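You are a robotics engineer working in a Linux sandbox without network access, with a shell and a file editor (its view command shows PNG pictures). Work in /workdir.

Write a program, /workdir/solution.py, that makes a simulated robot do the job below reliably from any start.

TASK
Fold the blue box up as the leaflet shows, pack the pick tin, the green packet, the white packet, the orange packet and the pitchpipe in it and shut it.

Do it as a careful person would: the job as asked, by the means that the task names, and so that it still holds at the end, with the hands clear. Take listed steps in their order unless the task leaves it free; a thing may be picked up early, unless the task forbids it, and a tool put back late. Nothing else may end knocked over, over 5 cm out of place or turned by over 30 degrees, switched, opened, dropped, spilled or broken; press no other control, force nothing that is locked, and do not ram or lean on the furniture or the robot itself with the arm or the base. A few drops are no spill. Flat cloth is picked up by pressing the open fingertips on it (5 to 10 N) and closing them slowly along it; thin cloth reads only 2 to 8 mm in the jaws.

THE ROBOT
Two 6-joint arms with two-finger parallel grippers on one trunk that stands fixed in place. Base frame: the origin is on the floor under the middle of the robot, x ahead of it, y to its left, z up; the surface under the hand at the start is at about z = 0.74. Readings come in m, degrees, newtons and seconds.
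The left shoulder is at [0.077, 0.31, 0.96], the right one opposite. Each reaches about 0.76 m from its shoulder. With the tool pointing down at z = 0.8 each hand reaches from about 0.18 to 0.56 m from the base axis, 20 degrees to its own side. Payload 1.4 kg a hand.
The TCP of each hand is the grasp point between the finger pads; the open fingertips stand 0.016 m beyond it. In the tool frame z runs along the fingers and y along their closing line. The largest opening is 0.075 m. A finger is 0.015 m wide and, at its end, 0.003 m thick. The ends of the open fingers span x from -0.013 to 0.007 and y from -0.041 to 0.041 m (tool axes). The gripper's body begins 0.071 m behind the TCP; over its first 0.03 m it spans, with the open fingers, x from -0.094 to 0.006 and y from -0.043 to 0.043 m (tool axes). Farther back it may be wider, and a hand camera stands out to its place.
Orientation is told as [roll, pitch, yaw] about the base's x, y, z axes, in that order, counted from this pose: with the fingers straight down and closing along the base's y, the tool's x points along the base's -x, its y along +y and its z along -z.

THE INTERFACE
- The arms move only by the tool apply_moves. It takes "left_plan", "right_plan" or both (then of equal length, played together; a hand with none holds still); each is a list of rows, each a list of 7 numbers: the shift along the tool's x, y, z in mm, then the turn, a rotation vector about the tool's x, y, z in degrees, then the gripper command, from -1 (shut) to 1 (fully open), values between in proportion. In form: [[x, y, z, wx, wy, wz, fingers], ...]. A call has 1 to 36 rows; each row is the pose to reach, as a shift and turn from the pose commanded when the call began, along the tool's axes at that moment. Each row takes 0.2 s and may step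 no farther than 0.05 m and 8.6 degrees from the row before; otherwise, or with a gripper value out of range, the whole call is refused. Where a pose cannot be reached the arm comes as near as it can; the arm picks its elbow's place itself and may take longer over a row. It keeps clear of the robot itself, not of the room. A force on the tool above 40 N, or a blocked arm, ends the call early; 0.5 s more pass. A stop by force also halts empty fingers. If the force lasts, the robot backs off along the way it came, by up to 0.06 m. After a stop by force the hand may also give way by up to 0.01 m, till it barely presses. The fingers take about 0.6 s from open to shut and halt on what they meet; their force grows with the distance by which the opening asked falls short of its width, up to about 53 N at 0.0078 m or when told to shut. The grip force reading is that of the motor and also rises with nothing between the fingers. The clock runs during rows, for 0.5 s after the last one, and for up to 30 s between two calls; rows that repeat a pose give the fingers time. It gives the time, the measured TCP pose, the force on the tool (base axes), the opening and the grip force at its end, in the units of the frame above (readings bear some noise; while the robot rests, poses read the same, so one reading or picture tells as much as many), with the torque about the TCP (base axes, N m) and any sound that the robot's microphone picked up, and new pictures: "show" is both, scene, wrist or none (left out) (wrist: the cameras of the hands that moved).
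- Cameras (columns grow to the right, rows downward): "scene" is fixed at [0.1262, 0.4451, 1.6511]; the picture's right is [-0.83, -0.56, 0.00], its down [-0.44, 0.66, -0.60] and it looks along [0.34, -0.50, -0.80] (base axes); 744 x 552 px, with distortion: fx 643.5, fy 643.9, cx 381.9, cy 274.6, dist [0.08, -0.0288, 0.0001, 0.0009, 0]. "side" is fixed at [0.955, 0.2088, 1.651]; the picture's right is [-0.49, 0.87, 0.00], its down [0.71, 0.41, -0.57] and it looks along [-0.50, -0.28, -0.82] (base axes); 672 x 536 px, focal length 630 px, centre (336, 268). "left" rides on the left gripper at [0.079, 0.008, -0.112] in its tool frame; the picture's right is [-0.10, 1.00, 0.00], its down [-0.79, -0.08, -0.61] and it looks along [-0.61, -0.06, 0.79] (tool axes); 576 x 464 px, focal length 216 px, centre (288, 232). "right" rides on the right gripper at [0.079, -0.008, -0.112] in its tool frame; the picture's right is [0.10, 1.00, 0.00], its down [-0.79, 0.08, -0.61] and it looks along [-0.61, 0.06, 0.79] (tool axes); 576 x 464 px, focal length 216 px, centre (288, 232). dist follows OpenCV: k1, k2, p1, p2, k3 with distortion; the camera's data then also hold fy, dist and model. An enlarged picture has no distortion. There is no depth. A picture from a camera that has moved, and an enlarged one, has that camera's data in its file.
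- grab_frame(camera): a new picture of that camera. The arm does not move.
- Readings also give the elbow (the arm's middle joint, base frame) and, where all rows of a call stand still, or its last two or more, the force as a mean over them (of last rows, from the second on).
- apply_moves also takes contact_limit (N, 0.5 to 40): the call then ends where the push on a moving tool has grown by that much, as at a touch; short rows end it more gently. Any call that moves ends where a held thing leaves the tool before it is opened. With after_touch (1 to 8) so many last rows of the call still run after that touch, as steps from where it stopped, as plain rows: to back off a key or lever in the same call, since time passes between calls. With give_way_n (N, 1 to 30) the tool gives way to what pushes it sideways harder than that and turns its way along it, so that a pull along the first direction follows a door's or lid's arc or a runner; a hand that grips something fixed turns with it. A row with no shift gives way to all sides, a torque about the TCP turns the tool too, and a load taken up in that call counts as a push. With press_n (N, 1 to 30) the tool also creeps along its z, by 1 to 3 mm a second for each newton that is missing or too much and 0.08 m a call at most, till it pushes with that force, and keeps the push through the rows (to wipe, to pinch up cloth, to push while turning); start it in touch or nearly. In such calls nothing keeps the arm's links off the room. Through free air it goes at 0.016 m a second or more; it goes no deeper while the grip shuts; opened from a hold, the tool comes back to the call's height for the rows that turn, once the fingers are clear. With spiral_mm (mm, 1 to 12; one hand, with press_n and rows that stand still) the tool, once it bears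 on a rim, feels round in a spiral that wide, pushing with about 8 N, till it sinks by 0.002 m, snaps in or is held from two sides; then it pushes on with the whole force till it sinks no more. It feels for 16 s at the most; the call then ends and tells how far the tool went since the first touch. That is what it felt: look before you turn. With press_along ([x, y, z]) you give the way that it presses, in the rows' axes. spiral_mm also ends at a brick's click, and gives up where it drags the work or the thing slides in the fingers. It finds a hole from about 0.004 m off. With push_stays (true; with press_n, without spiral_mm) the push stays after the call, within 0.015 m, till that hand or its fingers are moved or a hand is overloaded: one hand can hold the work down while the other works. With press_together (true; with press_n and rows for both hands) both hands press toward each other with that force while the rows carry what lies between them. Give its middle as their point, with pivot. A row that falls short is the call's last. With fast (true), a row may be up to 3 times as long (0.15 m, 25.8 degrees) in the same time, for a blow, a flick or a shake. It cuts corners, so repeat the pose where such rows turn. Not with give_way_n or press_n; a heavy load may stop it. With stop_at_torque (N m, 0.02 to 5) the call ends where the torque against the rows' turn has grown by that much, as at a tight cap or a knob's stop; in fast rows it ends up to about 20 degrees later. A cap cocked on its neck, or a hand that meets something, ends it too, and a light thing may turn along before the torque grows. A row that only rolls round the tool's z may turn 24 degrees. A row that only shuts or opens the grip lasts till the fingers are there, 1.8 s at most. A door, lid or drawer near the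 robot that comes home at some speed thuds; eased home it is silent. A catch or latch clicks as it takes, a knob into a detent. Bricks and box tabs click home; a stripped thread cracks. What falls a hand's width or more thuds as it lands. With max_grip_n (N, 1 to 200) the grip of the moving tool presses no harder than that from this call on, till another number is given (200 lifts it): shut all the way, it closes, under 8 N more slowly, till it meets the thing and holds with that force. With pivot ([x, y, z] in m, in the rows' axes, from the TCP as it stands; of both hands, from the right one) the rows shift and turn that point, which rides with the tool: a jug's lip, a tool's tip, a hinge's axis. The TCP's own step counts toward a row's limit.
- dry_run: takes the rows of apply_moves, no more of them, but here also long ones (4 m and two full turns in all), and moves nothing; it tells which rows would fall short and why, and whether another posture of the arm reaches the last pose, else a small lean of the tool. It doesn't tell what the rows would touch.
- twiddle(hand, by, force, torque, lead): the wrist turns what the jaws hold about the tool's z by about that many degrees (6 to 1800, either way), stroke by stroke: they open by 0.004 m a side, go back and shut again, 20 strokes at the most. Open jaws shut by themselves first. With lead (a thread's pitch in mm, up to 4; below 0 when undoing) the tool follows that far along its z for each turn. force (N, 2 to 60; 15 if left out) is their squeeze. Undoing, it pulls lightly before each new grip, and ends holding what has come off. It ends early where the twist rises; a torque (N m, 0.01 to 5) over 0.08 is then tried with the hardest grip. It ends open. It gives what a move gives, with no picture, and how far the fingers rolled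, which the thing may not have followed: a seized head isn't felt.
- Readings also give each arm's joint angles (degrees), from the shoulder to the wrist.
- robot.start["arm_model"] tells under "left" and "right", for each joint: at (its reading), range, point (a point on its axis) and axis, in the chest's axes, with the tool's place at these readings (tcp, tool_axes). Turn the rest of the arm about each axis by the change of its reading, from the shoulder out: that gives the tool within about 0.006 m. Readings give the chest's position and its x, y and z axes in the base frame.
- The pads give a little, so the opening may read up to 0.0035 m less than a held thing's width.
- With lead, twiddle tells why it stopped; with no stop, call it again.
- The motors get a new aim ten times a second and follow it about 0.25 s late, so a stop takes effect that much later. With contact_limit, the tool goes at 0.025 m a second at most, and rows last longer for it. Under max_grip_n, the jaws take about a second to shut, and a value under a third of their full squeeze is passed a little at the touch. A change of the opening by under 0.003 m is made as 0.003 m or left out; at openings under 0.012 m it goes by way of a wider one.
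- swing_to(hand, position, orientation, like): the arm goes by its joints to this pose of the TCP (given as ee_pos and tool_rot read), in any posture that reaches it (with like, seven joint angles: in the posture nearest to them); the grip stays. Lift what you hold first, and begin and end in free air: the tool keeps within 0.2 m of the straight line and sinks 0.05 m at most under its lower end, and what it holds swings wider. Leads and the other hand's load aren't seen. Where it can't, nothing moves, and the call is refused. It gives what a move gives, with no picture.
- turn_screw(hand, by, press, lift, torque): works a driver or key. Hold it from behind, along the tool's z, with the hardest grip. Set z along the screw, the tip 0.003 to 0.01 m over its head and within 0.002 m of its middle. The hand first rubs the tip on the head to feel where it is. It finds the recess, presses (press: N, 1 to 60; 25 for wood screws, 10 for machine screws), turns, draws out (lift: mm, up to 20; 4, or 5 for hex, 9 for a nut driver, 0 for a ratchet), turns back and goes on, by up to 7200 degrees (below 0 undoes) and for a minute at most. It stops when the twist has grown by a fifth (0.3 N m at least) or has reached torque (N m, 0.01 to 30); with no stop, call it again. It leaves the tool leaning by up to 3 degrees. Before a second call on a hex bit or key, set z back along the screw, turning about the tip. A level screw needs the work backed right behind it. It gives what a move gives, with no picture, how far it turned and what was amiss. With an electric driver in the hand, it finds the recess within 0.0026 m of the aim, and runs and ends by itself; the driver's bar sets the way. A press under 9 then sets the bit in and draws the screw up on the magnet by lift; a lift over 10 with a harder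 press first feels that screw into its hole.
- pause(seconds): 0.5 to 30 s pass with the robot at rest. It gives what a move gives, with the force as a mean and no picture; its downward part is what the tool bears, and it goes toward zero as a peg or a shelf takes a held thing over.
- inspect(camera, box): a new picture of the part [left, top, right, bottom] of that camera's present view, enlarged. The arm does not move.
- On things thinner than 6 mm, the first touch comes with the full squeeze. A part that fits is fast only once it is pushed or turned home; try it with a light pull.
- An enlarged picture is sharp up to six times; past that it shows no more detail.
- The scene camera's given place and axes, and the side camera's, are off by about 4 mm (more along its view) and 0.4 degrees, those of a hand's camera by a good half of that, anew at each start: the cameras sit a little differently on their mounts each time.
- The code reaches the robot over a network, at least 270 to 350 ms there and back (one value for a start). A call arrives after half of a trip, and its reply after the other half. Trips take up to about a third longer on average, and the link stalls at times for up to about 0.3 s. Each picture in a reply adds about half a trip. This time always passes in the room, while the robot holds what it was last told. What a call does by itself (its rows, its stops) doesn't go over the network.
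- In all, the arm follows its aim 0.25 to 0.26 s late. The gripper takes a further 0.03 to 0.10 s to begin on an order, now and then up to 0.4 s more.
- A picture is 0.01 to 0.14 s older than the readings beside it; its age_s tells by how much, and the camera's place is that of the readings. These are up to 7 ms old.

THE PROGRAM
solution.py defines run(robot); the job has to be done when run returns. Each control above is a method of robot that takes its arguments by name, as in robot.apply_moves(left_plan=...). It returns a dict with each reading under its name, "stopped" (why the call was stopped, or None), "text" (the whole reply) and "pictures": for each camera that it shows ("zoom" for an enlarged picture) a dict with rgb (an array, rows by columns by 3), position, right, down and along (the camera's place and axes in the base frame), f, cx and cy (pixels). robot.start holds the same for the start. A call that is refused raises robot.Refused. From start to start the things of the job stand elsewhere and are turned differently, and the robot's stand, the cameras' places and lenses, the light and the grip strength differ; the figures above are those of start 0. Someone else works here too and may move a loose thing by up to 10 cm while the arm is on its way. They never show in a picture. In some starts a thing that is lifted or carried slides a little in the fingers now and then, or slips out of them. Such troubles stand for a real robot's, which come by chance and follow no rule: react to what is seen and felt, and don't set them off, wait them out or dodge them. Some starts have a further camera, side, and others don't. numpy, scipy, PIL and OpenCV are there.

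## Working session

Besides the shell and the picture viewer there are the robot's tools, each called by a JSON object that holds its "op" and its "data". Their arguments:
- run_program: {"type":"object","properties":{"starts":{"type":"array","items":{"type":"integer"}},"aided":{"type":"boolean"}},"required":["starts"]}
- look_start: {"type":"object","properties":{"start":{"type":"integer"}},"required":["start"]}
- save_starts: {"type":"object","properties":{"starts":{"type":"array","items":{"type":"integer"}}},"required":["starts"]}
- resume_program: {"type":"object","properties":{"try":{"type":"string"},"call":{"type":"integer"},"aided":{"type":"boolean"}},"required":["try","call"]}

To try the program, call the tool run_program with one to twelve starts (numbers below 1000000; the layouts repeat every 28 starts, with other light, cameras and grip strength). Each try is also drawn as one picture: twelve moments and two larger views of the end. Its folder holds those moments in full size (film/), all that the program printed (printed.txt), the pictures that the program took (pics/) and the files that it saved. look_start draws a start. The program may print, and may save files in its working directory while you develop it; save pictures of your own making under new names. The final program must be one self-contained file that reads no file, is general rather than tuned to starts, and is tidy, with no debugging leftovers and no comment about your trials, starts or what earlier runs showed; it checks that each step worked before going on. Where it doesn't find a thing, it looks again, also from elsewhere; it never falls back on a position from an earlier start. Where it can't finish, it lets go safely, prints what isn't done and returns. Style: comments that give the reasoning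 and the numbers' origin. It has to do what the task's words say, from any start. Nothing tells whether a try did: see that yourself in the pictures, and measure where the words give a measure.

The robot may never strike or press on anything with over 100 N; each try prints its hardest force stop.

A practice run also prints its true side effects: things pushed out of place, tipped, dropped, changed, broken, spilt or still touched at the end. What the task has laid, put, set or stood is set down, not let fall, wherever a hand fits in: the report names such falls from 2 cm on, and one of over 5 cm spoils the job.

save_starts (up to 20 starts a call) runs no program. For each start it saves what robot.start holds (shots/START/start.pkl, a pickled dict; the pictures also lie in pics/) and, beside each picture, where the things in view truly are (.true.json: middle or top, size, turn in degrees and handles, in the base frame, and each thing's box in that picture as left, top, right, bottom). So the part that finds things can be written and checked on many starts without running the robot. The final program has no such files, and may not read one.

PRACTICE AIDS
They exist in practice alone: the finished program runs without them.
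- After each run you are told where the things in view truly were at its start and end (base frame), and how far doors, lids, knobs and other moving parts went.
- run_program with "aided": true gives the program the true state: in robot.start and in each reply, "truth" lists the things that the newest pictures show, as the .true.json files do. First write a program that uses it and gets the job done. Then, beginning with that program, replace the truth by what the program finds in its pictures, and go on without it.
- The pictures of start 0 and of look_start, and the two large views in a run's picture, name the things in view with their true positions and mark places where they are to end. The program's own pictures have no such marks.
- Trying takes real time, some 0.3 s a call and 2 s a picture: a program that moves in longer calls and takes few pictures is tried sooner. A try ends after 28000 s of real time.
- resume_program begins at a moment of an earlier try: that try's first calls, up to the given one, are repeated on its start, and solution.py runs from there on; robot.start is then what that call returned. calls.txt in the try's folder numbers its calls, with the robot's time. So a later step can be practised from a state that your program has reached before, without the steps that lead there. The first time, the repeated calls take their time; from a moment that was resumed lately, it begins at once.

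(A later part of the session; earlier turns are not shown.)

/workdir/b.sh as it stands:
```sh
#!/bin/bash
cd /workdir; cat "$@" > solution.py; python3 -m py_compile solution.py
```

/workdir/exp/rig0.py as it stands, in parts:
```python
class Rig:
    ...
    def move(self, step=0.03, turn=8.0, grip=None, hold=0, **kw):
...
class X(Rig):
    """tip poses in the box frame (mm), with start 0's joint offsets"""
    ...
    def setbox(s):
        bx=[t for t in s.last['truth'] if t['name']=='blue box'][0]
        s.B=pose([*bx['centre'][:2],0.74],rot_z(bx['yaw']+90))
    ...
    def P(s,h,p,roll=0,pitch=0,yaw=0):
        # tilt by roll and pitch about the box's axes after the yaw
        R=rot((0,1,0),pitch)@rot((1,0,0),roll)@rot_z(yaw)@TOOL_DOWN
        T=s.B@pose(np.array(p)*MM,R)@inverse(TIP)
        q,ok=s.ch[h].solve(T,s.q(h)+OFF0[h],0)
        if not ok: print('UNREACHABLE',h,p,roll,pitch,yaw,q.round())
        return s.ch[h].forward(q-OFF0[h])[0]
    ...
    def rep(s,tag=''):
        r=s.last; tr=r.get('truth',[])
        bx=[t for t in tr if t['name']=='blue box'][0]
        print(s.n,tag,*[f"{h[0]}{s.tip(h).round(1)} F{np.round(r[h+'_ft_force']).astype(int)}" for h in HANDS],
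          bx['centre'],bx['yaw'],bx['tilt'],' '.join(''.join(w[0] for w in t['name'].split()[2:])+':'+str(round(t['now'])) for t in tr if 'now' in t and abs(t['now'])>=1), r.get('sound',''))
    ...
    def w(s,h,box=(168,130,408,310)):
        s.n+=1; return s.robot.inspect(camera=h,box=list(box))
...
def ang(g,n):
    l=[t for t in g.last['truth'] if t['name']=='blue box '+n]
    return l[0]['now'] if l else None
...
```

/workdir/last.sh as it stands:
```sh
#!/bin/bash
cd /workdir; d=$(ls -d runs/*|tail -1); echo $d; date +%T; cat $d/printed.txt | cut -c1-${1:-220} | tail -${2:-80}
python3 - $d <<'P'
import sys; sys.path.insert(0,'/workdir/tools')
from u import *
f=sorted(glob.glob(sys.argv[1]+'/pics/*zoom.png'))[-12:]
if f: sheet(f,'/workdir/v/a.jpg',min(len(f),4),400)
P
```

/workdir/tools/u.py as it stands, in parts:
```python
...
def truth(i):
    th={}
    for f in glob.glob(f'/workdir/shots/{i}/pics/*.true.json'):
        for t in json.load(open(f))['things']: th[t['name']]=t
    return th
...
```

```bash
cd /workdir; cut -c1-45 runs/017_start0/printed.txt | grep -v UNRE; python3 - <<'P'
import sys; sys.path.insert(0,'/workdir/tools')
from u import *
for i in range(32):
    t=truth(i); b=t['blue box']; c=np.array(b['centre'][:2]); y=np.radians(b['yaw']+90)
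    R=np.array([[np.cos(y),-np.sin(y)],[np.sin(y),np.cos(y)]])
    s=pickle.load(open(f'shots/{i}/start.pkl','rb'))
    o=''
    for n in('pick tin','green packet','white packet','orange packet','pitchpipe'):
        if n in t: p=t[n]['centre']; o+=' %s(%4d,%4d)'%(n[0]+n[2],p[0]*1000,p[1]*1000)
        else: o+=' --(         )'
    br=t.get('hand brush',{}).get('centre')
    print('%2d (%3d,%4d) %4d'%(i,c[0]*1000,c[1]*1000,(b['yaw']+90+180)%360-180),o,br and br[:2])
P
```

```text
-45 0 0 [True, True, True, "left hand would f
-60 0 0 [True, True, True, "ld fall short: ro
-30 0 0 [True, True, True, "ld fall short: ro
-45 0 30 [True, True, True, "uld fall short: 
-45 0 60 [False, False, True, "d fall short: 
-45 0 -30 [True, True, True, "ld fall short: 
-45 0 -90 [True, True, True, "ould fall short
-30 0 90 [False, False, True, " fall short: r
-45 15 0 [False, True, True, "d fall short: r
-45 -15 0 [True, True, True, "left hand would
-45 -30 0 [True, True, True, " fall short: ro
 0 (430, -60)    5  pc( 619, 153) ge( 540, 152) wi( 370, 199) oa( 446,-323) pt( 589,-294) [0.405, 0.385]
 1 (332,-197)   10  pc( 269,  66) ge( 493, 144) wi( 403,  44) oa( 582,-375) pt( 342,-407) [0.355, 0.335]
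 2 (457,-178)  -30  pc( 551,  -7) ge( 338,  58) wi( 659,  38) oa( 352,-345) pt( 517,-411) [0.455, 0.335]
 3 (419, -76)  -26  pc( 400, 208) ge( 492, 149) wi( 610,  73) oa( 384,-336) pt( 737,-280) [0.455, 0.385]
 4 (386, -65)  -10  pc( 330, 201) ge( 545, 166) wi( 426, 125) oa( 357,-264) pt( 432,-356) [0.405, 0.385]
 5 (445, -33)    1  pc( 483, 184) ge( 613, 202) wi( 400, 199) oa( 450,-349) pt( 604,-327) [0.405, 0.385]
 6 (497, -97)  -29  pc( 524, 198) ge( 321,  60) wi( 643,  62) oa( 361,-266) pt( 332,-346) [0.405, 0.385]
 7 (404,-213)   15  pc( 314,  -7) ge( 399, -20) wi( 511,  42) oa( 371,-473) pt( 546,-388) [0.405, 0.285]
 8 (445,-220)   15  pc( 447, -22) ge( 557,  37) wi( 331, 101) oa( 300,-411) pt( 588,-419) [0.405, 0.285]
 9 (388,-119)  -17  pc( 601, 138) ge( 310, 117) wi( 408,  72) oa( 278,-396) pt( 369,-325) [0.355, 0.335]
10 (426, -97)    1  pc( 482, 156) ge( 315, 168) wi( 358,  85) oa( 334,-267) pt( 527,-336) None
11 (414,-181)   21  pc( 624,  51) ge( 371, 124) wi( 463, 113) oa( 404,-422) pt( 541,-381) [0.405, 0.335]
12 (497, -65) -167  pc( 325, 131) ge( 389, 194) wi( 561, 166) oa( 541,-273) pt( 301,-283) [0.405, 0.385]
13 (414,-221)  -12  pc( 296,  82) ge( 434,  68) wi( 564,  88) oa( 305,-413) pt( 421,-441) [0.405, 0.285]
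14 (358,-112)   -3  pc( 248,  92) ge( 358, 139) wi( 453,  61) oa( 415,-332) pt( 535,-394) [0.355, 0.335]
15 (402, -88)   -8  pc( 360, 115) ge( 685, 144) wi( 577,  72) oa( 712,-263) pt( 501,-411) [0.405, 0.335]
16 (396, -53)   -6  pc( 464, 185) ge( 336, 166) wi( 566, 153) oa( 436,-359) pt( 469,-288) [0.405, 0.385]
17 (435, -84)    8  pc( 457, 164) ge( 301, 125) wi( 607, 122) oa( 522,-279) pt( 382,-339) [0.355, 0.385]
18 (426, -65)  -36  pc( 342, 171) ge( 486, 168) wi( 607,  96) oa( 310,-222) pt( 471,-353) [0.405, 0.385]
19 (404, -93)   22  pc( 606, 155) ge( 423, 157) wi( 526, 176) oa( 447,-359) pt( 549,-357) [0.405, 0.385]
20 (556, 228)  167  pc( 427, 482) ge( 191, 386) wi( 376, 579) oa( 540,  -6) pt( 696,  68) [0.085, 0.558]
21 (457,-124)  -16  pc( 369, 152) ge( 638,   2) wi( 669, 127) oa( 323,-283) pt( 409,-353) [0.405, 0.385]
22 (461, -92)   23  pc( 313, 184) ge( 603, 165) wi( 318,  90) oa( 659,-253) pt( 411,-301) [0.405, 0.385]
23 (413, -60)  -19  pc( 700, 147) ge( 540, 172) wi( 452, 138) oa( 579,-355) pt( 399,-309) [0.455, 0.385]
24 (385, -49)    7  pc( 514, 207) ge( 415, 208) wi( 314, 179) oa( 517,-249) pt( 591,-303) [0.405, 0.385]
25 (388,-140)   20  pc( 540, 153) ge( 622,  75) wi( 395,  75) oa( 486,-364) pt( 328,-418) [0.405, 0.335]
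26 (417, -83)  -16  pc( 369, 148) ge( 535,  84) wi( 668, 121) oa( 514,-405) pt( 604,-322) [0.455, 0.335]
27 (339,-170)  -20  pc( 481,  92) ge( 257,  94) wi( 392, 116) oa( 252,-343) pt( 489,-418) [0.355, 0.285]
28 (430, -60)    5  pc( 619, 153) ge( 540, 152) wi( 370, 199) oa( 446,-323) pt( 589,-294) [0.405, 0.385]
29 (332,-197)   10  pc( 269,  66) ge( 493, 144) wi( 403,  44) oa( 582,-375) pt( 342,-407) [0.355, 0.335]
30 (457,-178)  -30  pc( 551,  -7) ge( 338,  58) wi( 659,  38) oa( 352,-345) pt( 517,-411) [0.455, 0.335]
31 (419, -76)  -26  pc( 400, 208) ge( 492, 149) wi( 610,  73) oa( 384,-336) pt( 737,-280) [0.455, 0.385]
```

```bash
cd /workdir; sed -i "s/print('STOP',r\['text'\].split('\\\\n')\[-1\])/print('STOP',r['stopped'],[l for l in r['text'].split('\\\\n') if 'short' in l])/" exp/rig0.py; grep -n STOP exp/rig0.py; cat > exp/e5.py <<'E'
import time
def run(robot):
    t0=time.time()
    g=X(robot); P=g.P; g.n=11
    g.cmd={'left':P('left',[-62,160,60],-45),'right':P('right',[10,0,3],25,F=(0,0,-15))}
    L=lambda a,b,z,r=-35,y=60: P('left',[a,b,z],r,0,y)
    g.move(left=[L(-62,150,50),L(-92,150,20),L(-92,150,-10),L(-92,122,-10)]); g.rep('under')
    g.move(left=[L(-92,122,8)],step=0.008); g.rep('lift')
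    g.move(left=[L(-30,122,8)],step=0.012); g.rep('slide')
    g.w('right',(200,20,560,300))
    if g.ang('left side')<3: return
    def arc(t,r=36,off=5):
        c,s=math.cos(math.radians(t)),math.sin(math.radians(t))
        return L(-20,86.5+r*c+off*s,1.5+r*s-off*c,-35,max(0,60-t*1.5))
    now=15
    for t in (45,90,135):
        g.move(left=[arc(u) for u in np.arange(now+15,t+1,15)]); g.rep(t)
        back=max(t-75,15)
        g.move(left=[arc(u) for u in np.arange(t-15,back-1,-15)]); g.rep('back %d'%back); now=back
        g.last=robot.pause(seconds=2); g.n+=1; g.rep('wait')
    g.move(left=L(-20,150,70,-20,0)); g.rep('away')
    g.last=robot.pause(seconds=5); g.n+=1; g.rep('wait')
    print(time.time()-t0)
E
./b.sh src/10_geom.py exp/rig0.py exp/e5.py
```

```text
32:                print('STOP',r['stopped'],[l for l in r['text'].split('\n') if 'short' in l])
```

{"op": "resume_program", "data": {"try": "runs/015_start0", "call": 11, "aided": true}}

```text
start 0: the program ran to its end; ended at 27 s after 4 calls; force stops 1, the hardest at 44 N; side effects: spares box is still touched; picture: runs/018_start0/film.png
truly, at the start (base frame, m): blue box middle [0.43, -0.06, 0.741], turned -85.0 degrees; pick tin middle [0.619, 0.153, 0.748], turned -83.0 degrees; blue box inside top [0.432, -0.06, 0.743], turned -85.0 degrees; green packet middle [0.54, 0.152, 0.749], turned 97.0 degrees; white packet middle [0.37, 0.199, 0.748], turned 78.0 degrees; orange packet middle [0.446, -0.323, 0.75], turned 163.0 degrees; pitchpipe middle [0.589, -0.294, 0.748], turned -115.0 degrees; hand brush middle [0.405, 0.385, 0.889], turned -88.0 degrees; blue box right front ear middle [0.344, -0.178, 0.741], turned to -0.0 degrees (shut 90.0, open 0.0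); blue box wall top middle [0.309, -0.071, 0.741], turned to -0.0 degrees (shut 90.0, open 0.0); blue box inner wall middle [0.282, -0.074, 0.741], turned to 0.0 degrees (shut 90.0, open 0.0); blue box front wall middle [0.336, -0.069, 0.741], turned to -0.0 degrees (shut 90.0, open 0.0); blue box right side middle [0.441, -0.169, 0.741], turned to 0.0 degrees (shut 90.0, open 0.0); sponge middle [0.402, 0.675, 0.866]; blue box left front ear middle [0.323, 0.041, 0.741], turned to -0.0 degrees (shut 90.0, open 0.0); blue box left side middle [0.42, 0.05, 0.741], turned to 0.0 degrees (shut 90.0, open 0.0)
truly, at the end (base frame, m): blue box middle [0.314, -0.059, 0.741], turned -89.0 degrees; pick tin middle [0.619, 0.153, 0.748], turned -83.0 degrees; blue box inside top [0.315, -0.059, 0.743], turned -89.0 degrees; green packet middle [0.54, 0.152, 0.749], turned 97.0 degrees; white packet middle [0.37, 0.199, 0.748], turned 78.0 degrees; orange packet middle [0.446, -0.323, 0.75], turned 163.0 degrees; pitchpipe middle [0.589, -0.294, 0.748], turned -115.0 degrees; blue box left side middle [0.311, 0.051, 0.742], turned to 0.0 degrees (shut 90.0, open 0.0); blue box left front ear middle [0.214, 0.049, 0.741], turned to -0.4 degrees (shut 90.0, open 0.0); blue box back wall middle [0.409, -0.057, 0.741], turned to 0.0 degrees (shut 90.0, open 0.0); blue box front wall middle [0.218, -0.061, 0.741], turned to -0.0 degrees (shut 90.0, open 0.0); blue box right side middle [0.316, -0.169, 0.742], turned to 0.2 degrees (shut 90.0, open 0.0); blue box left back ear middle [0.406, 0.053, 0.742], turned to 0.3 degrees (shut 90.0, open 0.0); blue box wall top middle [0.191, -0.061, 0.741], turned to 0.0 degrees (shut 90.0, open 0.0); blue box right back ear middle [0.41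, -0.167, 0.742], turned to 0.3 degrees (shut 90.0, open 0.0); blue box right front ear middle [0.218, -0.171, 0.742], turned to 0.0 degrees (shut 90.0, open 0.0)
truly, parts that move: blue box right front ear turns from 90 (shut) to 0 (open) degrees: -0 at the start, -0 to -0 on the way, 0 at the end; blue box wall top turns from 90 (shut) to 0 (open) degrees: -0 at the start, -0 to -0 on the way, 0 at the end; blue box inner wall turns from 90 (shut) to 0 (open) degrees: 0 at the start, 0 to 0 on the way, 0 at the end; blue box front wall turns from 90 (shut) to 0 (open) degrees: -0 at the start, -0 to -0 on the way, -0 at the end; blue box right side turns from 90 (shut) to 0 (open) degrees: 0 at the start, 0 to 0.2 on the way, 0.2 at the end; blue box left front ear turns from 90 (shut) to 0 (open) degrees: -0 at the start, -4 to 0.2 on the way, -0.4 at the end; blue box left side turns from 90 (shut) to 0 (open) degrees: 0 at the start, 0 to 0.4 on the way, 0 at the end; blue box back wall turns from 90 (shut) to 0 (open) degrees: 0 at the start, 0 to 0.1 on the way, 0 at the end
STOP stopped in row 13 (left hand): the force on the tool passed its limit at 44 N (the readings are from after the stop); the commanded pose is now the measured one []
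12 under l[-89.9 149.   -3. ] F[-2  1  2] r[8.8 0.9 4.2] F[1 0 1] [0.313, -0.058, 0.742] -90.0 0  
13 lift l[-96.7 125.7   3.5] F[-1  3 -2] r[8.3 0.1 3.9] F[1 0 4] [0.313, -0.059, 0.742] -89.0 0 lfe:-4 
14 slide l[-30.6 123.6   7.3] F[-1  1  1] r[8.7 0.  3.9] F[-1  0  3] [0.314, -0.059, 0.741] -89.0 0
```

```bash
cd /workdir; cat > exp/e5.py <<'E'
import time
def run(robot):
    t0=time.time()
    g=X(robot); P=g.P; g.n=6
    g.cmd={'left':P('left',[0,145,12],-25),'right':P('right',[0,-30,12],25)}
    L=lambda a,z,F=(0,0,0),t=-12: P('left',[a,106,z],0,t,-90,F=F)
    g.move(left=[P('left',[0,145,40],-10,0,-30),L(-142,40),L(-142,10)],right=[P('right',[30,-30,12],25),P('right',[30,-30,3],25),P('right',[30,-30,3],25,F=(0,0,-15))]); g.rep('near')
    g.move(left=[L(-138,0,(0,0,-2)),L(-131,0,(1,0,-2)),L(-131,0,(4,0,-1))],step=0.008); g.rep('push')
    def arc(t,r=63,f=4):
        c,s=math.cos(math.radians(t)),math.sin(math.radians(t))
        return L(-68-r*c,r*s,(f*c+s,0,c-f*s*0.5))
    for t in (10,20,35):
        g.move(left=arc(t),step=0.008); g.rep(t)
    if g.ang('left front ear')<10: return
    def arc2(t,r=42,off=5):
        c,s=math.cos(math.radians(t)),math.sin(math.radians(t))
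        return L(-68-r*c-off*s,1.5+r*s-off*c)
    now=45
    g.move(left=L(-102,33)); g.rep('fwd')
    for t in (60,90,135):
        g.move(left=[arc2(u) for u in np.arange(now+15,t+1,15)]); g.rep(t)
        back=max(t-75,15)
        g.move(left=[arc2(u) for u in np.arange(t-15,back-1,-15)]); g.rep('back %d'%back); now=back
        g.last=robot.pause(seconds=1); g.n+=1; g.rep('wait')
    g.move(left=L(-140,70)); g.rep('away')
    g.last=robot.pause(seconds=5); g.n+=1; g.rep('wait')
    print(time.time()-t0)
E
./b.sh src/10_geom.py exp/rig0.py exp/e5.py
```

```text
(no output)
```

{"op": "resume_program", "data": {"try": "runs/009_start0", "call": 6, "aided": true}}

```text
start 0: the program ran to its end; ended at 20 s after 5 calls; force stops 0; side effects: spares box is still touched; picture: runs/019_start0/film.png
truly, at the start (base frame, m): blue box middle [0.43, -0.06, 0.741], turned -85.0 degrees; pick tin middle [0.619, 0.153, 0.748], turned -83.0 degrees; blue box inside top [0.432, -0.06, 0.743], turned -85.0 degrees; green packet middle [0.54, 0.152, 0.749], turned 97.0 degrees; white packet middle [0.37, 0.199, 0.748], turned 78.0 degrees; orange packet middle [0.446, -0.323, 0.75], turned 163.0 degrees; pitchpipe middle [0.589, -0.294, 0.748], turned -115.0 degrees; hand brush middle [0.405, 0.385, 0.889], turned -88.0 degrees; blue box right front ear middle [0.344, -0.178, 0.741], turned to -0.0 degrees (shut 90.0, open 0.0); blue box wall top middle [0.309, -0.071, 0.741], turned to -0.0 degrees (shut 90.0, open 0.0); blue box inner wall middle [0.282, -0.074, 0.741], turned to 0.0 degrees (shut 90.0, open 0.0); blue box front wall middle [0.336, -0.069, 0.741], turned to -0.0 degrees (shut 90.0, open 0.0); blue box right side middle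 [0.441, -0.169, 0.741], turned to 0.0 degrees (shut 90.0, open 0.0); sponge middle [0.402, 0.675, 0.866]; blue box left front ear middle [0.323, 0.041, 0.741], turned to -0.0 degrees (shut 90.0, open 0.0); blue box left side middle [0.42, 0.05, 0.741], turned to 0.0 degrees (shut 90.0, open 0.0)
truly, at the end (base frame, m): blue box middle [0.43, -0.06, 0.741], turned -85.0 degrees; pick tin middle [0.619, 0.153, 0.748], turned -83.0 degrees; blue box inside top [0.432, -0.06, 0.743], turned -85.0 degrees; green packet middle [0.54, 0.152, 0.749], turned 97.0 degrees; white packet middle [0.37, 0.199, 0.748], turned 78.0 degrees; orange packet middle [0.446, -0.323, 0.75], turned 163.0 degrees; pitchpipe middle [0.589, -0.294, 0.748], turned -115.0 degrees; blue box left front ear middle [0.323, 0.041, 0.742], turned to 0.1 degrees (shut 90.0, open 0.0); blue box right side middle [0.441, -0.169, 0.741], turned to 0.0 degrees (shut 90.0, open 0.0); blue box back wall middle [0.525, -0.051, 0.741], turned to 0.1 degrees (shut 90.0, open 0.0); blue box right back ear middle [0.535, -0.16, 0.742], turned to 0.1 degrees (shut 90.0, open 0.0); blue box wall top middle [0.309, -0.071, 0.742], turned to -0.0 degrees (shut 90.0, open 0.0); blue box front wall middle [0.336, -0.069, 0.742], turned to -0.0 degrees (shut 90.0, open 0.0); blue box inner wall middle [0.282, -0.074, 0.742], turned to -0.0 degrees (shut 90.0, open 0.0); blue box left side middle [0.42, 0.05, 0.742], turned to 0.0 degrees (shut 90.0, open 0.0); blue box right front ear middle [0.344, -0.178, 0.742], turned to -0.0 degrees (shut 90.0, open 0.0)
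truly, parts that move: blue box right front ear turns from 90 (shut) to 0 (open) degrees: -0 at the start, -0 to -0 on the way, -0 at the end; blue box wall top turns from 90 (shut) to 0 (open) degrees: -0 at the start, -0 to -0 on the way, -0 at the end; blue box inner wall turns from 90 (shut) to 0 (open) degrees: 0 at the start, 0 to 0 on the way, -0 at the end; blue box front wall turns from 90 (shut) to 0 (open) degrees: -0 at the start, -0 to -0 on the way, -0 at the end; blue box right side turns from 90 (shut) to 0 (open) degrees: 0 at the start, 0 to 0 on the way, 0 at the end; blue box left front ear turns from 90 (shut) to 0 (open) degrees: -0 at the start, -0 to 0.1 on the way, 0.1 at the end; blue box left side turns from 90 (shut) to 0 (open) degrees: 0 at the start, 0 to 0 on the way, 0 at the end; blue box back wall turns from 90 (shut) to 0 (open) degrees: -0 at the start, -0 to 0.1 on the way, 0.1 at the end
7 near l[-144.   105.8   10.5] F[-2  1  1] r[ 28.8 -32.    1.4] F[ 5  1 14] [0.43, -0.06, 0.741] -85.0 0  
8 push l[-126.9  107.3    2.2] F[-2  1  2] r[ 28.6 -31.8   1.3] F[ 3  0 14] [0.43, -0.06, 0.741] -85.0 0  
9 10 l[-121.3  106.    12.3] F[ 0 -1 -2] r[ 28.6 -31.8   1.3] F[ 3  0 14] [0.43, -0.06, 0.741] -85.0 0  
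10 20 l[-118.4  106.7   22.9] F[ 0  0 -2] r[ 28.6 -31.8   1.3] F[ 2  0 14] [0.43, -0.06, 0.741] -85.0 0  
11 35 l[-111.   107.5   37.8] F[ 1 -3 -3] r[ 28.6 -31.7   1.3] F[ 2  0 14] [0.43, -0.06, 0.741] -85.0 0
```

```bash
cd /workdir; python3 - <<'P'
s=open('exp/e5.py').read()
s=s.replace("g.move(left=[L(-138,0,(0,0,-2)),L(-131,0,(1,0,-2)),L(-131,0,(4,0,-1))],step=0.008); g.rep('push')",
"""g.move(left=[L(-140,-1,(0,0,-5))],step=0.008); g.rep('down')
    g.move(left=[L(-131,-1,(2,0,-4))],step=0.008); g.rep('slide')
    g.move(left=[L(-131,-1,(6,0,-3))],step=0.008); g.rep('push')""")
s=s.replace("for t in (10,20,35):","for t in (5,10,20,35):")
open('exp/e5.py','w').write(s)
P
./b.sh src/10_geom.py exp/rig0.py exp/e5.py
```

```text
(no output)
```

{"op": "resume_program", "data": {"try": "runs/009_start0", "call": 6, "aided": true}}

```text
start 0: the program ran to its end; ended at 23 s after 8 calls; force stops 0; side effects: spares box is still touched; picture: runs/020_start0/film.png
truly, at the start (base frame, m): blue box middle [0.43, -0.06, 0.741], turned -85.0 degrees; pick tin middle [0.619, 0.153, 0.748], turned -83.0 degrees; blue box inside top [0.432, -0.06, 0.743], turned -85.0 degrees; green packet middle [0.54, 0.152, 0.749], turned 97.0 degrees; white packet middle [0.37, 0.199, 0.748], turned 78.0 degrees; orange packet middle [0.446, -0.323, 0.75], turned 163.0 degrees; pitchpipe middle [0.589, -0.294, 0.748], turned -115.0 degrees; hand brush middle [0.405, 0.385, 0.889], turned -88.0 degrees; blue box right front ear middle [0.344, -0.178, 0.741], turned to -0.0 degrees (shut 90.0, open 0.0); blue box wall top middle [0.309, -0.071, 0.741], turned to -0.0 degrees (shut 90.0, open 0.0); blue box inner wall middle [0.282, -0.074, 0.741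], turned to 0.0 degrees (shut 90.0, open 0.0); blue box front wall middle [0.336, -0.069, 0.741], turned to -0.0 degrees (shut 90.0, open 0.0); blue box right side middle [0.441, -0.169, 0.741], turned to 0.0 degrees (shut 90.0, open 0.0); sponge middle [0.402, 0.675, 0.866]; blue box left front ear middle [0.323, 0.041, 0.741], turned to -0.0 degrees (shut 90.0, open 0.0); blue box left side middle [0.42, 0.05, 0.741], turned to 0.0 degrees (shut 90.0, open 0.0)
truly, at the end (base frame, m): blue box middle [0.43, -0.06, 0.741], turned -85.0 degrees; pick tin middle [0.619, 0.153, 0.748], turned -83.0 degrees; blue box inside top [0.432, -0.06, 0.743], turned -85.0 degrees; green packet middle [0.54, 0.152, 0.749], turned 97.0 degrees; white packet middle [0.37, 0.199, 0.748], turned 78.0 degrees; orange packet middle [0.446, -0.323, 0.75], turned 163.0 degrees; pitchpipe middle [0.589, -0.294, 0.748], turned -115.0 degrees; blue box left front ear middle [0.323, 0.041, 0.742], turned to -0.0 degrees (shut 90.0, open 0.0); blue box right side middle [0.441, -0.169, 0.741], turned to 0.0 degrees (shut 90.0, open 0.0); blue box back wall middle [0.525, -0.051, 0.741], turned to 0.1 degrees (shut 90.0, open 0.0); blue box right back ear middle [0.535, -0.16, 0.742], turned to 0.1 degrees (shut 90.0, open 0.0); blue box wall top middle [0.309, -0.071, 0.742], turned to -0.0 degrees (shut 90.0, open 0.0); blue box front wall middle [0.336, -0.069, 0.742], turned to -0.0 degrees (shut 90.0, open 0.0); blue box inner wall middle [0.282, -0.074, 0.742], turned to -0.0 degrees (shut 90.0, open 0.0); blue box left side middle [0.42, 0.05, 0.742], turned to 0.0 degrees (shut 90.0, open 0.0); blue box right front ear middle [0.344, -0.178, 0.742], turned to -0.0 degrees (shut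 90.0, open 0.0)
truly, parts that move: blue box right front ear turns from 90 (shut) to 0 (open) degrees: -0 at the start, -0 to -0 on the way, -0 at the end; blue box wall top turns from 90 (shut) to 0 (open) degrees: -0 at the start, -0 to -0 on the way, -0 at the end; blue box inner wall turns from 90 (shut) to 0 (open) degrees: 0 at the start, 0 to 0 on the way, -0 at the end; blue box front wall turns from 90 (shut) to 0 (open) degrees: -0 at the start, -0 to -0 on the way, -0 at the end; blue box right side turns from 90 (shut) to 0 (open) degrees: 0 at the start, 0 to 0 on the way, 0 at the end; blue box left front ear turns from 90 (shut) to 0 (open) degrees: -0 at the start, -0 to -0 on the way, -0 at the end; blue box left side turns from 90 (shut) to 0 (open) degrees: 0 at the start, 0 to 0 on the way, 0 at the end; blue box back wall turns from 90 (shut) to 0 (open) degrees: -0 at the start, -0 to 0.1 on the way, 0.1 at the end
7 near l[-144.   105.8   10.5] F[-2  1  1] r[ 28.8 -32.    1.4] F[ 5  1 14] [0.43, -0.06, 0.741] -85.0 0  
8 down l[-144.   106.8    0.6] F[-1 -3 12] r[ 28.8 -31.9   1.3] F[ 3  0 15] [0.43, -0.06, 0.741] -85.0 0  
9 slide l[-142.2  107.4    0.4] F[-9 -2 13] r[ 28.9 -31.9   1.2] F[ 3  1 14] [0.43, -0.06, 0.741] -85.0 0  
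10 push l[-140.3  107.5    0.6] F[-10  -3  11] r[ 28.9 -31.8   1.2] F[ 2  0 14] [0.43, -0.06, 0.741] -85.0 0  
11 5 l[-124.4  109.4    7.6] F[ 0 -1 -1] r[ 28.6 -31.8   1.3] F[ 3  1 13] [0.43, -0.06, 0.741] -85.0 0  
12 10 l[-120.9  106.8   12.9] F[ 0  1 -2] r[ 28.6 -31.7   1.3] F[ 3  0 14] [0.43, -0.06, 0.741] -85.0 0  
13 20 l[-118.6  106.5   23.9] F[ 0  0 -2] r[ 28.6 -31.8   1.3] F[ 1  1 13] [0.43, -0.06, 0.741] -85.0 0  
14 35 l[-110.9  107.1   37.3] F[ 0 -1 -3] r[ 28.6 -31.7   1.3] F[ 2  1 14] [0.43, -0.06, 0.741] -85.0 0
```

```bash
cd /workdir; cat > exp/e5.py <<'E'
import time
def run(robot):
    t0=time.time()
    g=X(robot); P=g.P; g.n=6
    g.cmd={'left':P('left',[0,145,12],-25),'right':P('right',[0,-30,12],25)}
    def L(roll,z=3,f=0,w=72,b=70): return P('left',[0,b,z],roll,F=(0,0,-f),at=(0,-w/2,0))
    g.move(left=[P('left',[0,145,40],-10),L(-3.5,25)],right=[P('right',[0,-60,60],25),P('right',[0,-130,70],10)]); 
    g.move(left=[L(-3.5,10)],grip={'left':0.92},hold=2); g.rep('near')
    g.move(left=[L(-3.5,3),L(-3.5,3,15)],step=0.008); g.rep('down'); print(g.last['left_torque'])
    g.move(grip={'left':-1},hold=5,max_grip_n=8); g.rep('shut'); w=g.last['left_grip_width']*1000; print(w,g.last['left_gripper_force'],g.last['left_torque'])
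    g.w('left',(100,130,476,330))
    b=70+(72-w)/2
    for r in (3,10,20,35):
        g.move(left=L(r,3,18,w,b),turn=4); g.rep(r); print(g.last['left_grip_width'],g.last['left_gripper_force'],g.last['left_torque'])
    g.w('left',(100,130,476,330))
    g.move(grip={'left':1},hold=3); g.rep('open')
    g.last=robot.pause(seconds=2); g.n+=1; g.rep('wait')
    print(time.time()-t0)
E
./b.sh src/10_geom.py exp/rig0.py exp/e5.py
```

```text
(no output)
```

{"op": "resume_program", "data": {"try": "runs/009_start0", "call": 6, "aided": true}}

```text
start 0: the program ran to its end; ended at 36 s after 12 calls; force stops 0; side effects: spares box is still touched; picture: runs/021_start0/film.png
truly, at the start (base frame, m): blue box middle [0.43, -0.06, 0.741], turned -85.0 degrees; pick tin middle [0.619, 0.153, 0.748], turned -83.0 degrees; blue box inside top [0.432, -0.06, 0.743], turned -85.0 degrees; green packet middle [0.54, 0.152, 0.749], turned 97.0 degrees; white packet middle [0.37, 0.199, 0.748], turned 78.0 degrees; orange packet middle [0.446, -0.323, 0.75], turned 163.0 degrees; pitchpipe middle [0.589, -0.294, 0.748], turned -115.0 degrees; hand brush middle [0.405, 0.385, 0.889], turned -88.0 degrees; blue box right front ear middle [0.344, -0.178, 0.741], turned to -0.0 degrees (shut 90.0, open 0.0); blue box wall top middle [0.309, -0.071, 0.741], turned to -0.0 degrees (shut 90.0, open 0.0); blue box inner wall middle [0.282, -0.074, 0.741], turned to 0.0 degrees (shut 90.0, open 0.0); blue box front wall middle [0.336, -0.069, 0.741], turned to -0.0 degrees (shut 90.0, open 0.0); blue box right side middle [0.441, -0.169, 0.741], turned to 0.0 degrees (shut 90.0, open 0.0); sponge middle [0.402, 0.675, 0.866]; blue box left front ear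 middle [0.323, 0.041, 0.741], turned to -0.0 degrees (shut 90.0, open 0.0); blue box left side middle [0.42, 0.05, 0.741], turned to 0.0 degrees (shut 90.0, open 0.0)
truly, at the end (base frame, m): blue box middle [0.433, -0.05, 0.741], turned -85.0 degrees; pick tin middle [0.619, 0.153, 0.748], turned -83.0 degrees; blue box inside top [0.435, -0.05, 0.743], turned -85.0 degrees; green packet middle [0.54, 0.152, 0.749], turned 97.0 degrees; white packet middle [0.37, 0.199, 0.748], turned 78.0 degrees; orange packet middle [0.446, -0.323, 0.75], turned 163.0 degrees; pitchpipe middle [0.589, -0.294, 0.748], turned -115.0 degrees; blue box left side middle [0.424, 0.06, 0.744], turned to 5.4 degrees (shut 90.0, open 0.0); blue box right side middle [0.442, -0.16, 0.742], turned to 0.0 degrees (shut 90.0, open 0.0); blue box left front ear middle [0.327, 0.052, 0.744], turned to 0.0 degrees (shut 90.0, open 0.0); blue box left back ear middle [0.519, 0.067, 0.744], turned to 0.1 degrees (shut 90.0, open 0.0); blue box right front ear middle [0.345, -0.167, 0.742], turned to 0.0 degrees (shut 90.0, open 0.0); blue box right back ear middle [0.536, -0.152, 0.742], turned to 0.3 degrees (shut 90.0, open 0.0); blue box front wall middle [0.338, -0.057, 0.742], turned to 0.0 degrees (shut 90.0, open 0.0); blue box back wall middle [0.528, -0.042, 0.741], turned to 0.2 degrees (shut 90.0, open 0.0); blue box wall top middle [0.311, -0.059, 0.742], turned to -0.0 degrees (shut 90.0, open 0.0)
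truly, parts that move: blue box right front ear turns from 90 (shut) to 0 (open) degrees: -0 at the start, -0 to -0 on the way, 0 at the end; blue box wall top turns from 90 (shut) to 0 (open) degrees: -0 at the start, -0 to -0 on the way, -0 at the end; blue box inner wall turns from 90 (shut) to 0 (open) degrees: 0 at the start, 0 to 0 on the way, 0 at the end; blue box front wall turns from 90 (shut) to 0 (open) degrees: -0 at the start, -0 to 0.2 on the way, 0 at the end; blue box right side turns from 90 (shut) to 0 (open) degrees: 0 at the start, 0 to 0 on the way, 0 at the end; blue box left front ear turns from 90 (shut) to 0 (open) degrees: -0 at the start, -0 to -0 on the way, 0 at the end; blue box left side turns from 90 (shut) to 0 (open) degrees: 0 at the start, 0 to 14.6 on the way, 5.4 at the end; blue box back wall turns from 90 (shut) to 0 (open) degrees: -0 at the start, -0 to 0.2 on the way, 0.2 at the end
8 near l[  0.4 106.2   9.5] F[ 2 -1  1] r[   0.2 -129.5   68.9] F[2 0 0] [0.43, -0.06, 0.741] -85.0 0  
9 down l[  0.2 110.5  -0.6] F[ 4 -3 17] r[   0.2 -129.5   68.9] F[ 3  1 -1] [0.43, -0.06, 0.741] -85.0 0  
[0.61, 0.07, -0.11]
10 shut l[ -0.7 111.7  -0.8] F[ 2 -2 16] r[   0.3 -129.6   69.1] F[2 0 0] [0.429, -0.054, 0.741] -85.0 0  
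57.0 5.1 [0.03, -0.01, -0.06]
12 3 l[ -1.8 110.3   1.8] F[ 4  0 17] r[   0.3 -129.6   69.2] F[2 1 0] [0.429, -0.054, 0.741] -85.0 0 ls:7 
0.0543 8.4 [-0.62, -0.1, 0.04]
13 10 l[ -1.7 109.5   5.8] F[-1  2 18] r[   0.3 -129.7   69.3] F[ 2  1 -1] [0.429, -0.054, 0.741] -85.0 0 ls:15 
0.054 6.5 [-0.75, -0.16, 0.06]
UNREACHABLE left [0, 77.5, 3] 20 0 0 [ 37.  83.  21.  88. 105.  44.]
14 20 l[13.5 89.5  4.2] F[ 1 -2 17] r[   0.3 -129.6   69.3] F[0 0 0] [0.434, -0.054, 0.741] -85.0 0 ls:5 
0.0273 0.0 [-0.17, -0.11, 0.02]
UNREACHABLE left [0, 77.5, 3] 35 0 0 [ 41.  80.  27.  81. 114.  51.]
15 35 l[ 8.8 85.9  2.7] F[-2  0 20] r[   0.3 -129.7   69.3] F[ 2  0 -1] [0.433, -0.05, 0.741] -85.0 0 ls:5 
0.0 11.3 [-0.05, -0.02, -0.07]
17 open l[ 12.1 104.8  14.5] F[ 1  3 29] r[   0.3 -129.7   69.4] F[1 0 0] [0.433, -0.05, 0.741] -85.0 0 ls:5 
18 wait l[ 12.1 104.8  14.5] F[ 0  3 30] r[   0.2 -129.8   69.5] F[ 1  1 -1] [0.433, -0.05, 0.741] -85.0 0 ls:5 
43.88469338417053
```

```bash
cd /workdir; ./last.sh 200 0
```

```text
runs/021_start0
12:51:56
```

```bash
cd /workdir; cat > exp/e5.py <<'E'
import time
def run(robot):
    t0=time.time()
    g=X(robot); P=g.P; g.n=6
    g.cmd={'left':P('left',[0,145,12],-25),'right':P('right',[0,-30,12],25)}
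    def L(roll,z=3,f=0,w=72,b=68): return P('right',[-10,b,z],roll,F=(0,0,-f),at=(0,-w/2,0))
    g.move(left=[P('left',[-60,200,120],-25),P('left',[-120,260,160],-25)],right=[P('right',[0,-30,40],15),L(-3.5,30)],grip={'right':0.92}); 
    g.move(right=[L(-3.5,10)]); g.rep('near')
    g.move(right=[L(-3.5,3),L(-3.5,3,15)],step=0.008); g.rep('down'); print(g.last['right_torque'])
    g.move(grip={'right':-1},hold=5,max_grip_n=8); g.rep('shut'); w=g.last['right_grip_width']*1000; print(w,g.last['right_gripper_force'],g.last['right_torque'])
    b=68+(72-w)/2
    for r in (10,25,40):
        g.move(right=L(r,3,18,w,b),turn=4); g.rep(r); print(g.last['right_grip_width'],g.last['right_gripper_force'],g.last['right_torque'])
    g.move(grip={'right':0.9},hold=3); g.rep('open')
    g.move(right=[L(40,25,0,w,b),P('right',[0,0,40],25)]); g.rep('off'); g.setbox()
    g.move(right=P('right',[0,-20,15],25),grip={'right':-1},max_grip_n=200,hold=2)
    g.move(right=[P('right',[0,-20,3],25),P('right',[0,-20,3],25,F=(0,0,-12))],step=0.008); g.rep('hold')
    L=lambda a,b,z,r=-35: P('left',[a,b,z],r)
    def arc(t,r=36,off=5):
        c,s=math.cos(math.radians(t)),math.sin(math.radians(t))
        return L(-10,86.5+r*c+off*s,1.5+r*s-off*c,-45+min(t,90)*0.2)
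    g.move(left=[L(-10,170,60,-45),L(-10,145,10,-45)]); g.rep('ready')
    if g.ang('left side')<20: return
    now=10
    for t in (70,100,130):
        g.move(left=[arc(u) for u in np.arange(now+15,t+1,15)]); g.rep(t)
        back=t-45
        g.move(left=[arc(u) for u in np.arange(t-15,back-1,-15)]); g.rep('back %d'%back); now=back
        g.last=robot.pause(seconds=1); g.n+=1; g.rep('wait')
    g.move(left=L(-20,150,70,-20)); g.rep('away')
    g.last=robot.pause(seconds=8); g.n+=1; g.rep('wait')
    print(time.time()-t0)
E
./b.sh src/10_geom.py exp/rig0.py exp/e5.py
```

```text
(no output)
```

{"op": "resume_program", "data": {"try": "runs/009_start0", "call": 6, "aided": true}}

```text
start 0: the program ran to its end; ended at 38 s after 12 calls; force stops 1, the hardest at 40 N; side effects: hand brush tipped; hand brush was pushed out of place; spares box is still touched; picture: runs/022_start0/film.png
truly, at the start (base frame, m): blue box middle [0.43, -0.06, 0.741], turned -85.0 degrees; pick tin middle [0.619, 0.153, 0.748], turned -83.0 degrees; blue box inside top [0.432, -0.06, 0.743], turned -85.0 degrees; green packet middle [0.54, 0.152, 0.749], turned 97.0 degrees; white packet middle [0.37, 0.199, 0.748], turned 78.0 degrees; orange packet middle [0.446, -0.323, 0.75], turned 163.0 degrees; pitchpipe middle [0.589, -0.294, 0.748], turned -115.0 degrees; hand brush middle [0.405, 0.385, 0.889], turned -88.0 degrees; blue box right front ear middle [0.344, -0.178, 0.741], turned to -0.0 degrees (shut 90.0, open 0.0); blue box wall top middle [0.309, -0.071, 0.741], turned to -0.0 degrees (shut 90.0, open 0.0); blue box inner wall middle [0.282, -0.074, 0.741], turned to 0.0 degrees (shut 90.0, open 0.0); blue box front wall middle [0.336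, -0.069, 0.741], turned to -0.0 degrees (shut 90.0, open 0.0); blue box right side middle [0.441, -0.169, 0.741], turned to 0.0 degrees (shut 90.0, open 0.0); sponge middle [0.402, 0.675, 0.866]; blue box left front ear middle [0.323, 0.041, 0.741], turned to -0.0 degrees (shut 90.0, open 0.0); blue box left side middle [0.42, 0.05, 0.741], turned to 0.0 degrees (shut 90.0, open 0.0)
truly, at the end (base frame, m): blue box middle [0.43, -0.061, 0.741], turned -84.0 degrees; pick tin middle [0.619, 0.153, 0.748], turned -83.0 degrees; blue box inside top [0.431, -0.061, 0.743], turned -84.0 degrees; green packet middle [0.54, 0.152, 0.749], turned 97.0 degrees; white packet middle [0.37, 0.199, 0.748], turned 78.0 degrees; orange packet middle [0.446, -0.323, 0.75], turned 163.0 degrees; pitchpipe middle [0.589, -0.294, 0.748], turned -115.0 degrees; blue box left side middle [0.418, 0.048, 0.745], turned to 7.3 degrees (shut 90.0, open 0.0); blue box right side middle [0.441, -0.171, 0.741], turned to 0.0 degrees (shut 90.0, open 0.0); blue box front wall middle [0.335, -0.071, 0.742], turned to 0.1 degrees (shut 90.0, open 0.0); blue box left front ear middle [0.322, 0.038, 0.745], turned to 0.0 degrees (shut 90.0, open 0.0); blue box back wall middle [0.524, -0.051, 0.741], turned to 0.0 degrees (shut 90.0, open 0.0); blue box left back ear middle [0.513, 0.058, 0.745], turned to 0.4 degrees (shut 90.0, open 0.0); blue box wall top middle [0.308, -0.073, 0.742], turned to -0.0 degrees (shut 90.0, open 0.0); hand brush middle [0.374, 0.22, 0.785], turned 4.0 degrees; blue box right front ear middle [0.344, -0.18, 0.742], turned to 0.1 degrees (shut 90.0, open 0.0)
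truly, parts that move: blue box right front ear turns from 90 (shut) to 0 (open) degrees: -0 at the start, -0 to 0.1 on the way, 0.1 at the end; blue box wall top turns from 90 (shut) to 0 (open) degrees: -0 at the start, -0 to -0 on the way, -0 at the end; blue box inner wall turns from 90 (shut) to 0 (open) degrees: 0 at the start, 0 to 0 on the way, -0 at the end; blue box front wall turns from 90 (shut) to 0 (open) degrees: -0 at the start, -0 to 0.2 on the way, 0.1 at the end; blue box right side turns from 90 (shut) to 0 (open) degrees: 0 at the start, 0 to 0 on the way, 0 at the end; blue box left front ear turns from 90 (shut) to 0 (open) degrees: -0 at the start, -0 to -0 on the way, 0 at the end; blue box left side turns from 90 (shut) to 0 (open) degrees: 0 at the start, 0 to 14.4 on the way, 7.3 at the end; blue box back wall turns from 90 (shut) to 0 (open) degrees: -0 at the start, -0 to 0.1 on the way, 0 at the end
UNREACHABLE right [-10, 68, 30] -3.5 0 0 [42. 82. 15. 84. 93. 37.]
8 near l[-117.8  260.2  160. ] F[2 0 0] r[-10.  103.6   7.3] F[-1 -1  2] [0.43, -0.061, 0.742] -84.0 0  
9 down l[-117.8  260.2  160. ] F[3 0 0] r[-11.1 106.1   1.4] F[ 1 -4 19] [0.43, -0.061, 0.741] -84.0 0  
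[0.56, -0.27, -0.05]
STOP stopped in row 3 (right hand): the force on the tool passed its limit at 40 N (the readings are from after the stop); the commanded pose is now the measured one []
10 shut l[-117.9  260.2  160. ] F[1 0 0] r[ -8.8 108.3   4.4] F[3 2 5] [0.43, -0.059, 0.741] -85.0 0 ls:2 
55.4 3.3 [-0.26, -0.05, 0.06]
11 10 l[-117.9  260.2  160. ] F[0 0 0] r[ -7.4 107.1   7.8] F[ 0  1 25] [0.43, -0.06, 0.741] -85.0 0 ls:14 
0.051 9.0 [-0.72, -0.27, 0.09]
12 25 l[-117.9  260.2  160. ] F[2 0 0] r[-11.3  99.1   9.6] F[ 4 -1 20] [0.43, -0.059, 0.741] -85.0 0 ls:7 
0.0375 0.1 [-0.32, -0.12, -0.04]
13 40 l[-117.9  260.2  160. ] F[0 0 0] r[-10.6  87.1   3.6] F[4 0 9] [0.43, -0.055, 0.741] -85.0 0 ls:7 
0.0 0.1 [0.01, 0.05, -0.07]
14 open l[-117.9  260.2  160. ] F[ 0  0 -1] r[ -9.9 107.7  25. ] F[-1  4 19] [0.43, -0.055, 0.741] -85.0 0 ls:7 
15 off l[-118.   260.2  160. ] F[ 0 -1  0] r[-0.9  1.7 38.5] F[-4 -2  2] [0.43, -0.061, 0.742] -84.0 0 ls:7 
17 hold l[-113.3  263.2  160. ] F[ 1  0 -1] r[ -2.3 -22.3   1.1] F[ 0  0 14] [0.43, -0.061, 0.741] -84.0 0 ls:7 
18 ready l[ -7.4 147.2  11.4] F[-2  0  2] r[ -2.6 -21.8   1.2] F[ 0 -1 15] [0.43, -0.061, 0.741] -84.0 0 ls:7
```

```bash
cd /workdir; python3 - <<'P'
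s=open('exp/e5.py').read()
a=s.index("    g.move(left=[P('left',[-60"); b=s.index("    g.move(right=[L(40,25")
s=s[:a]+"""    g.move(left=[P('left',[-90,190,90],-25),P('left',[-160,290,230],-10)],right=[P('right',[0,-30,40],15),L(0,25)],grip={'right':0.92}); 
    for rolls in ((9,),(10,25,40)):
        g.setbox()
        g.move(right=[L(-3,10)]); g.rep('near')
        g.move(right=[L(-3,3),L(-3,3,6)],step=0.008); g.rep('down'); print(g.last['right_torque'])
        g.move(grip={'right':-1},hold=5,max_grip_n=8); g.rep('shut'); w=g.last['right_grip_width']*1000; print(w,g.last['right_gripper_force'],g.last['right_torque'])
        b=68+(72-w)/2
        for r in rolls:
            g.move(right=L(r,3,15,w,b),turn=6); g.rep(r); print(g.last['right_grip_width'],g.last['right_gripper_force'],g.last['right_torque'])
        g.move(right=L(r,10,0,w,b),grip={'right':0.92},hold=2); g.rep('open')
"""+s[b:]
s=s.replace("L(-10,170,60,-45)","P('left',[-110,190,90],-25),L(-10,160,40,-45)").replace("now=10","now=25").replace("L(-10,145,10,-45)","L(-10,145,15,-45)")
open('exp/e5.py','w').write(s)
P
./b.sh src/10_geom.py exp/rig0.py exp/e5.py
```

```text
(no output)
```

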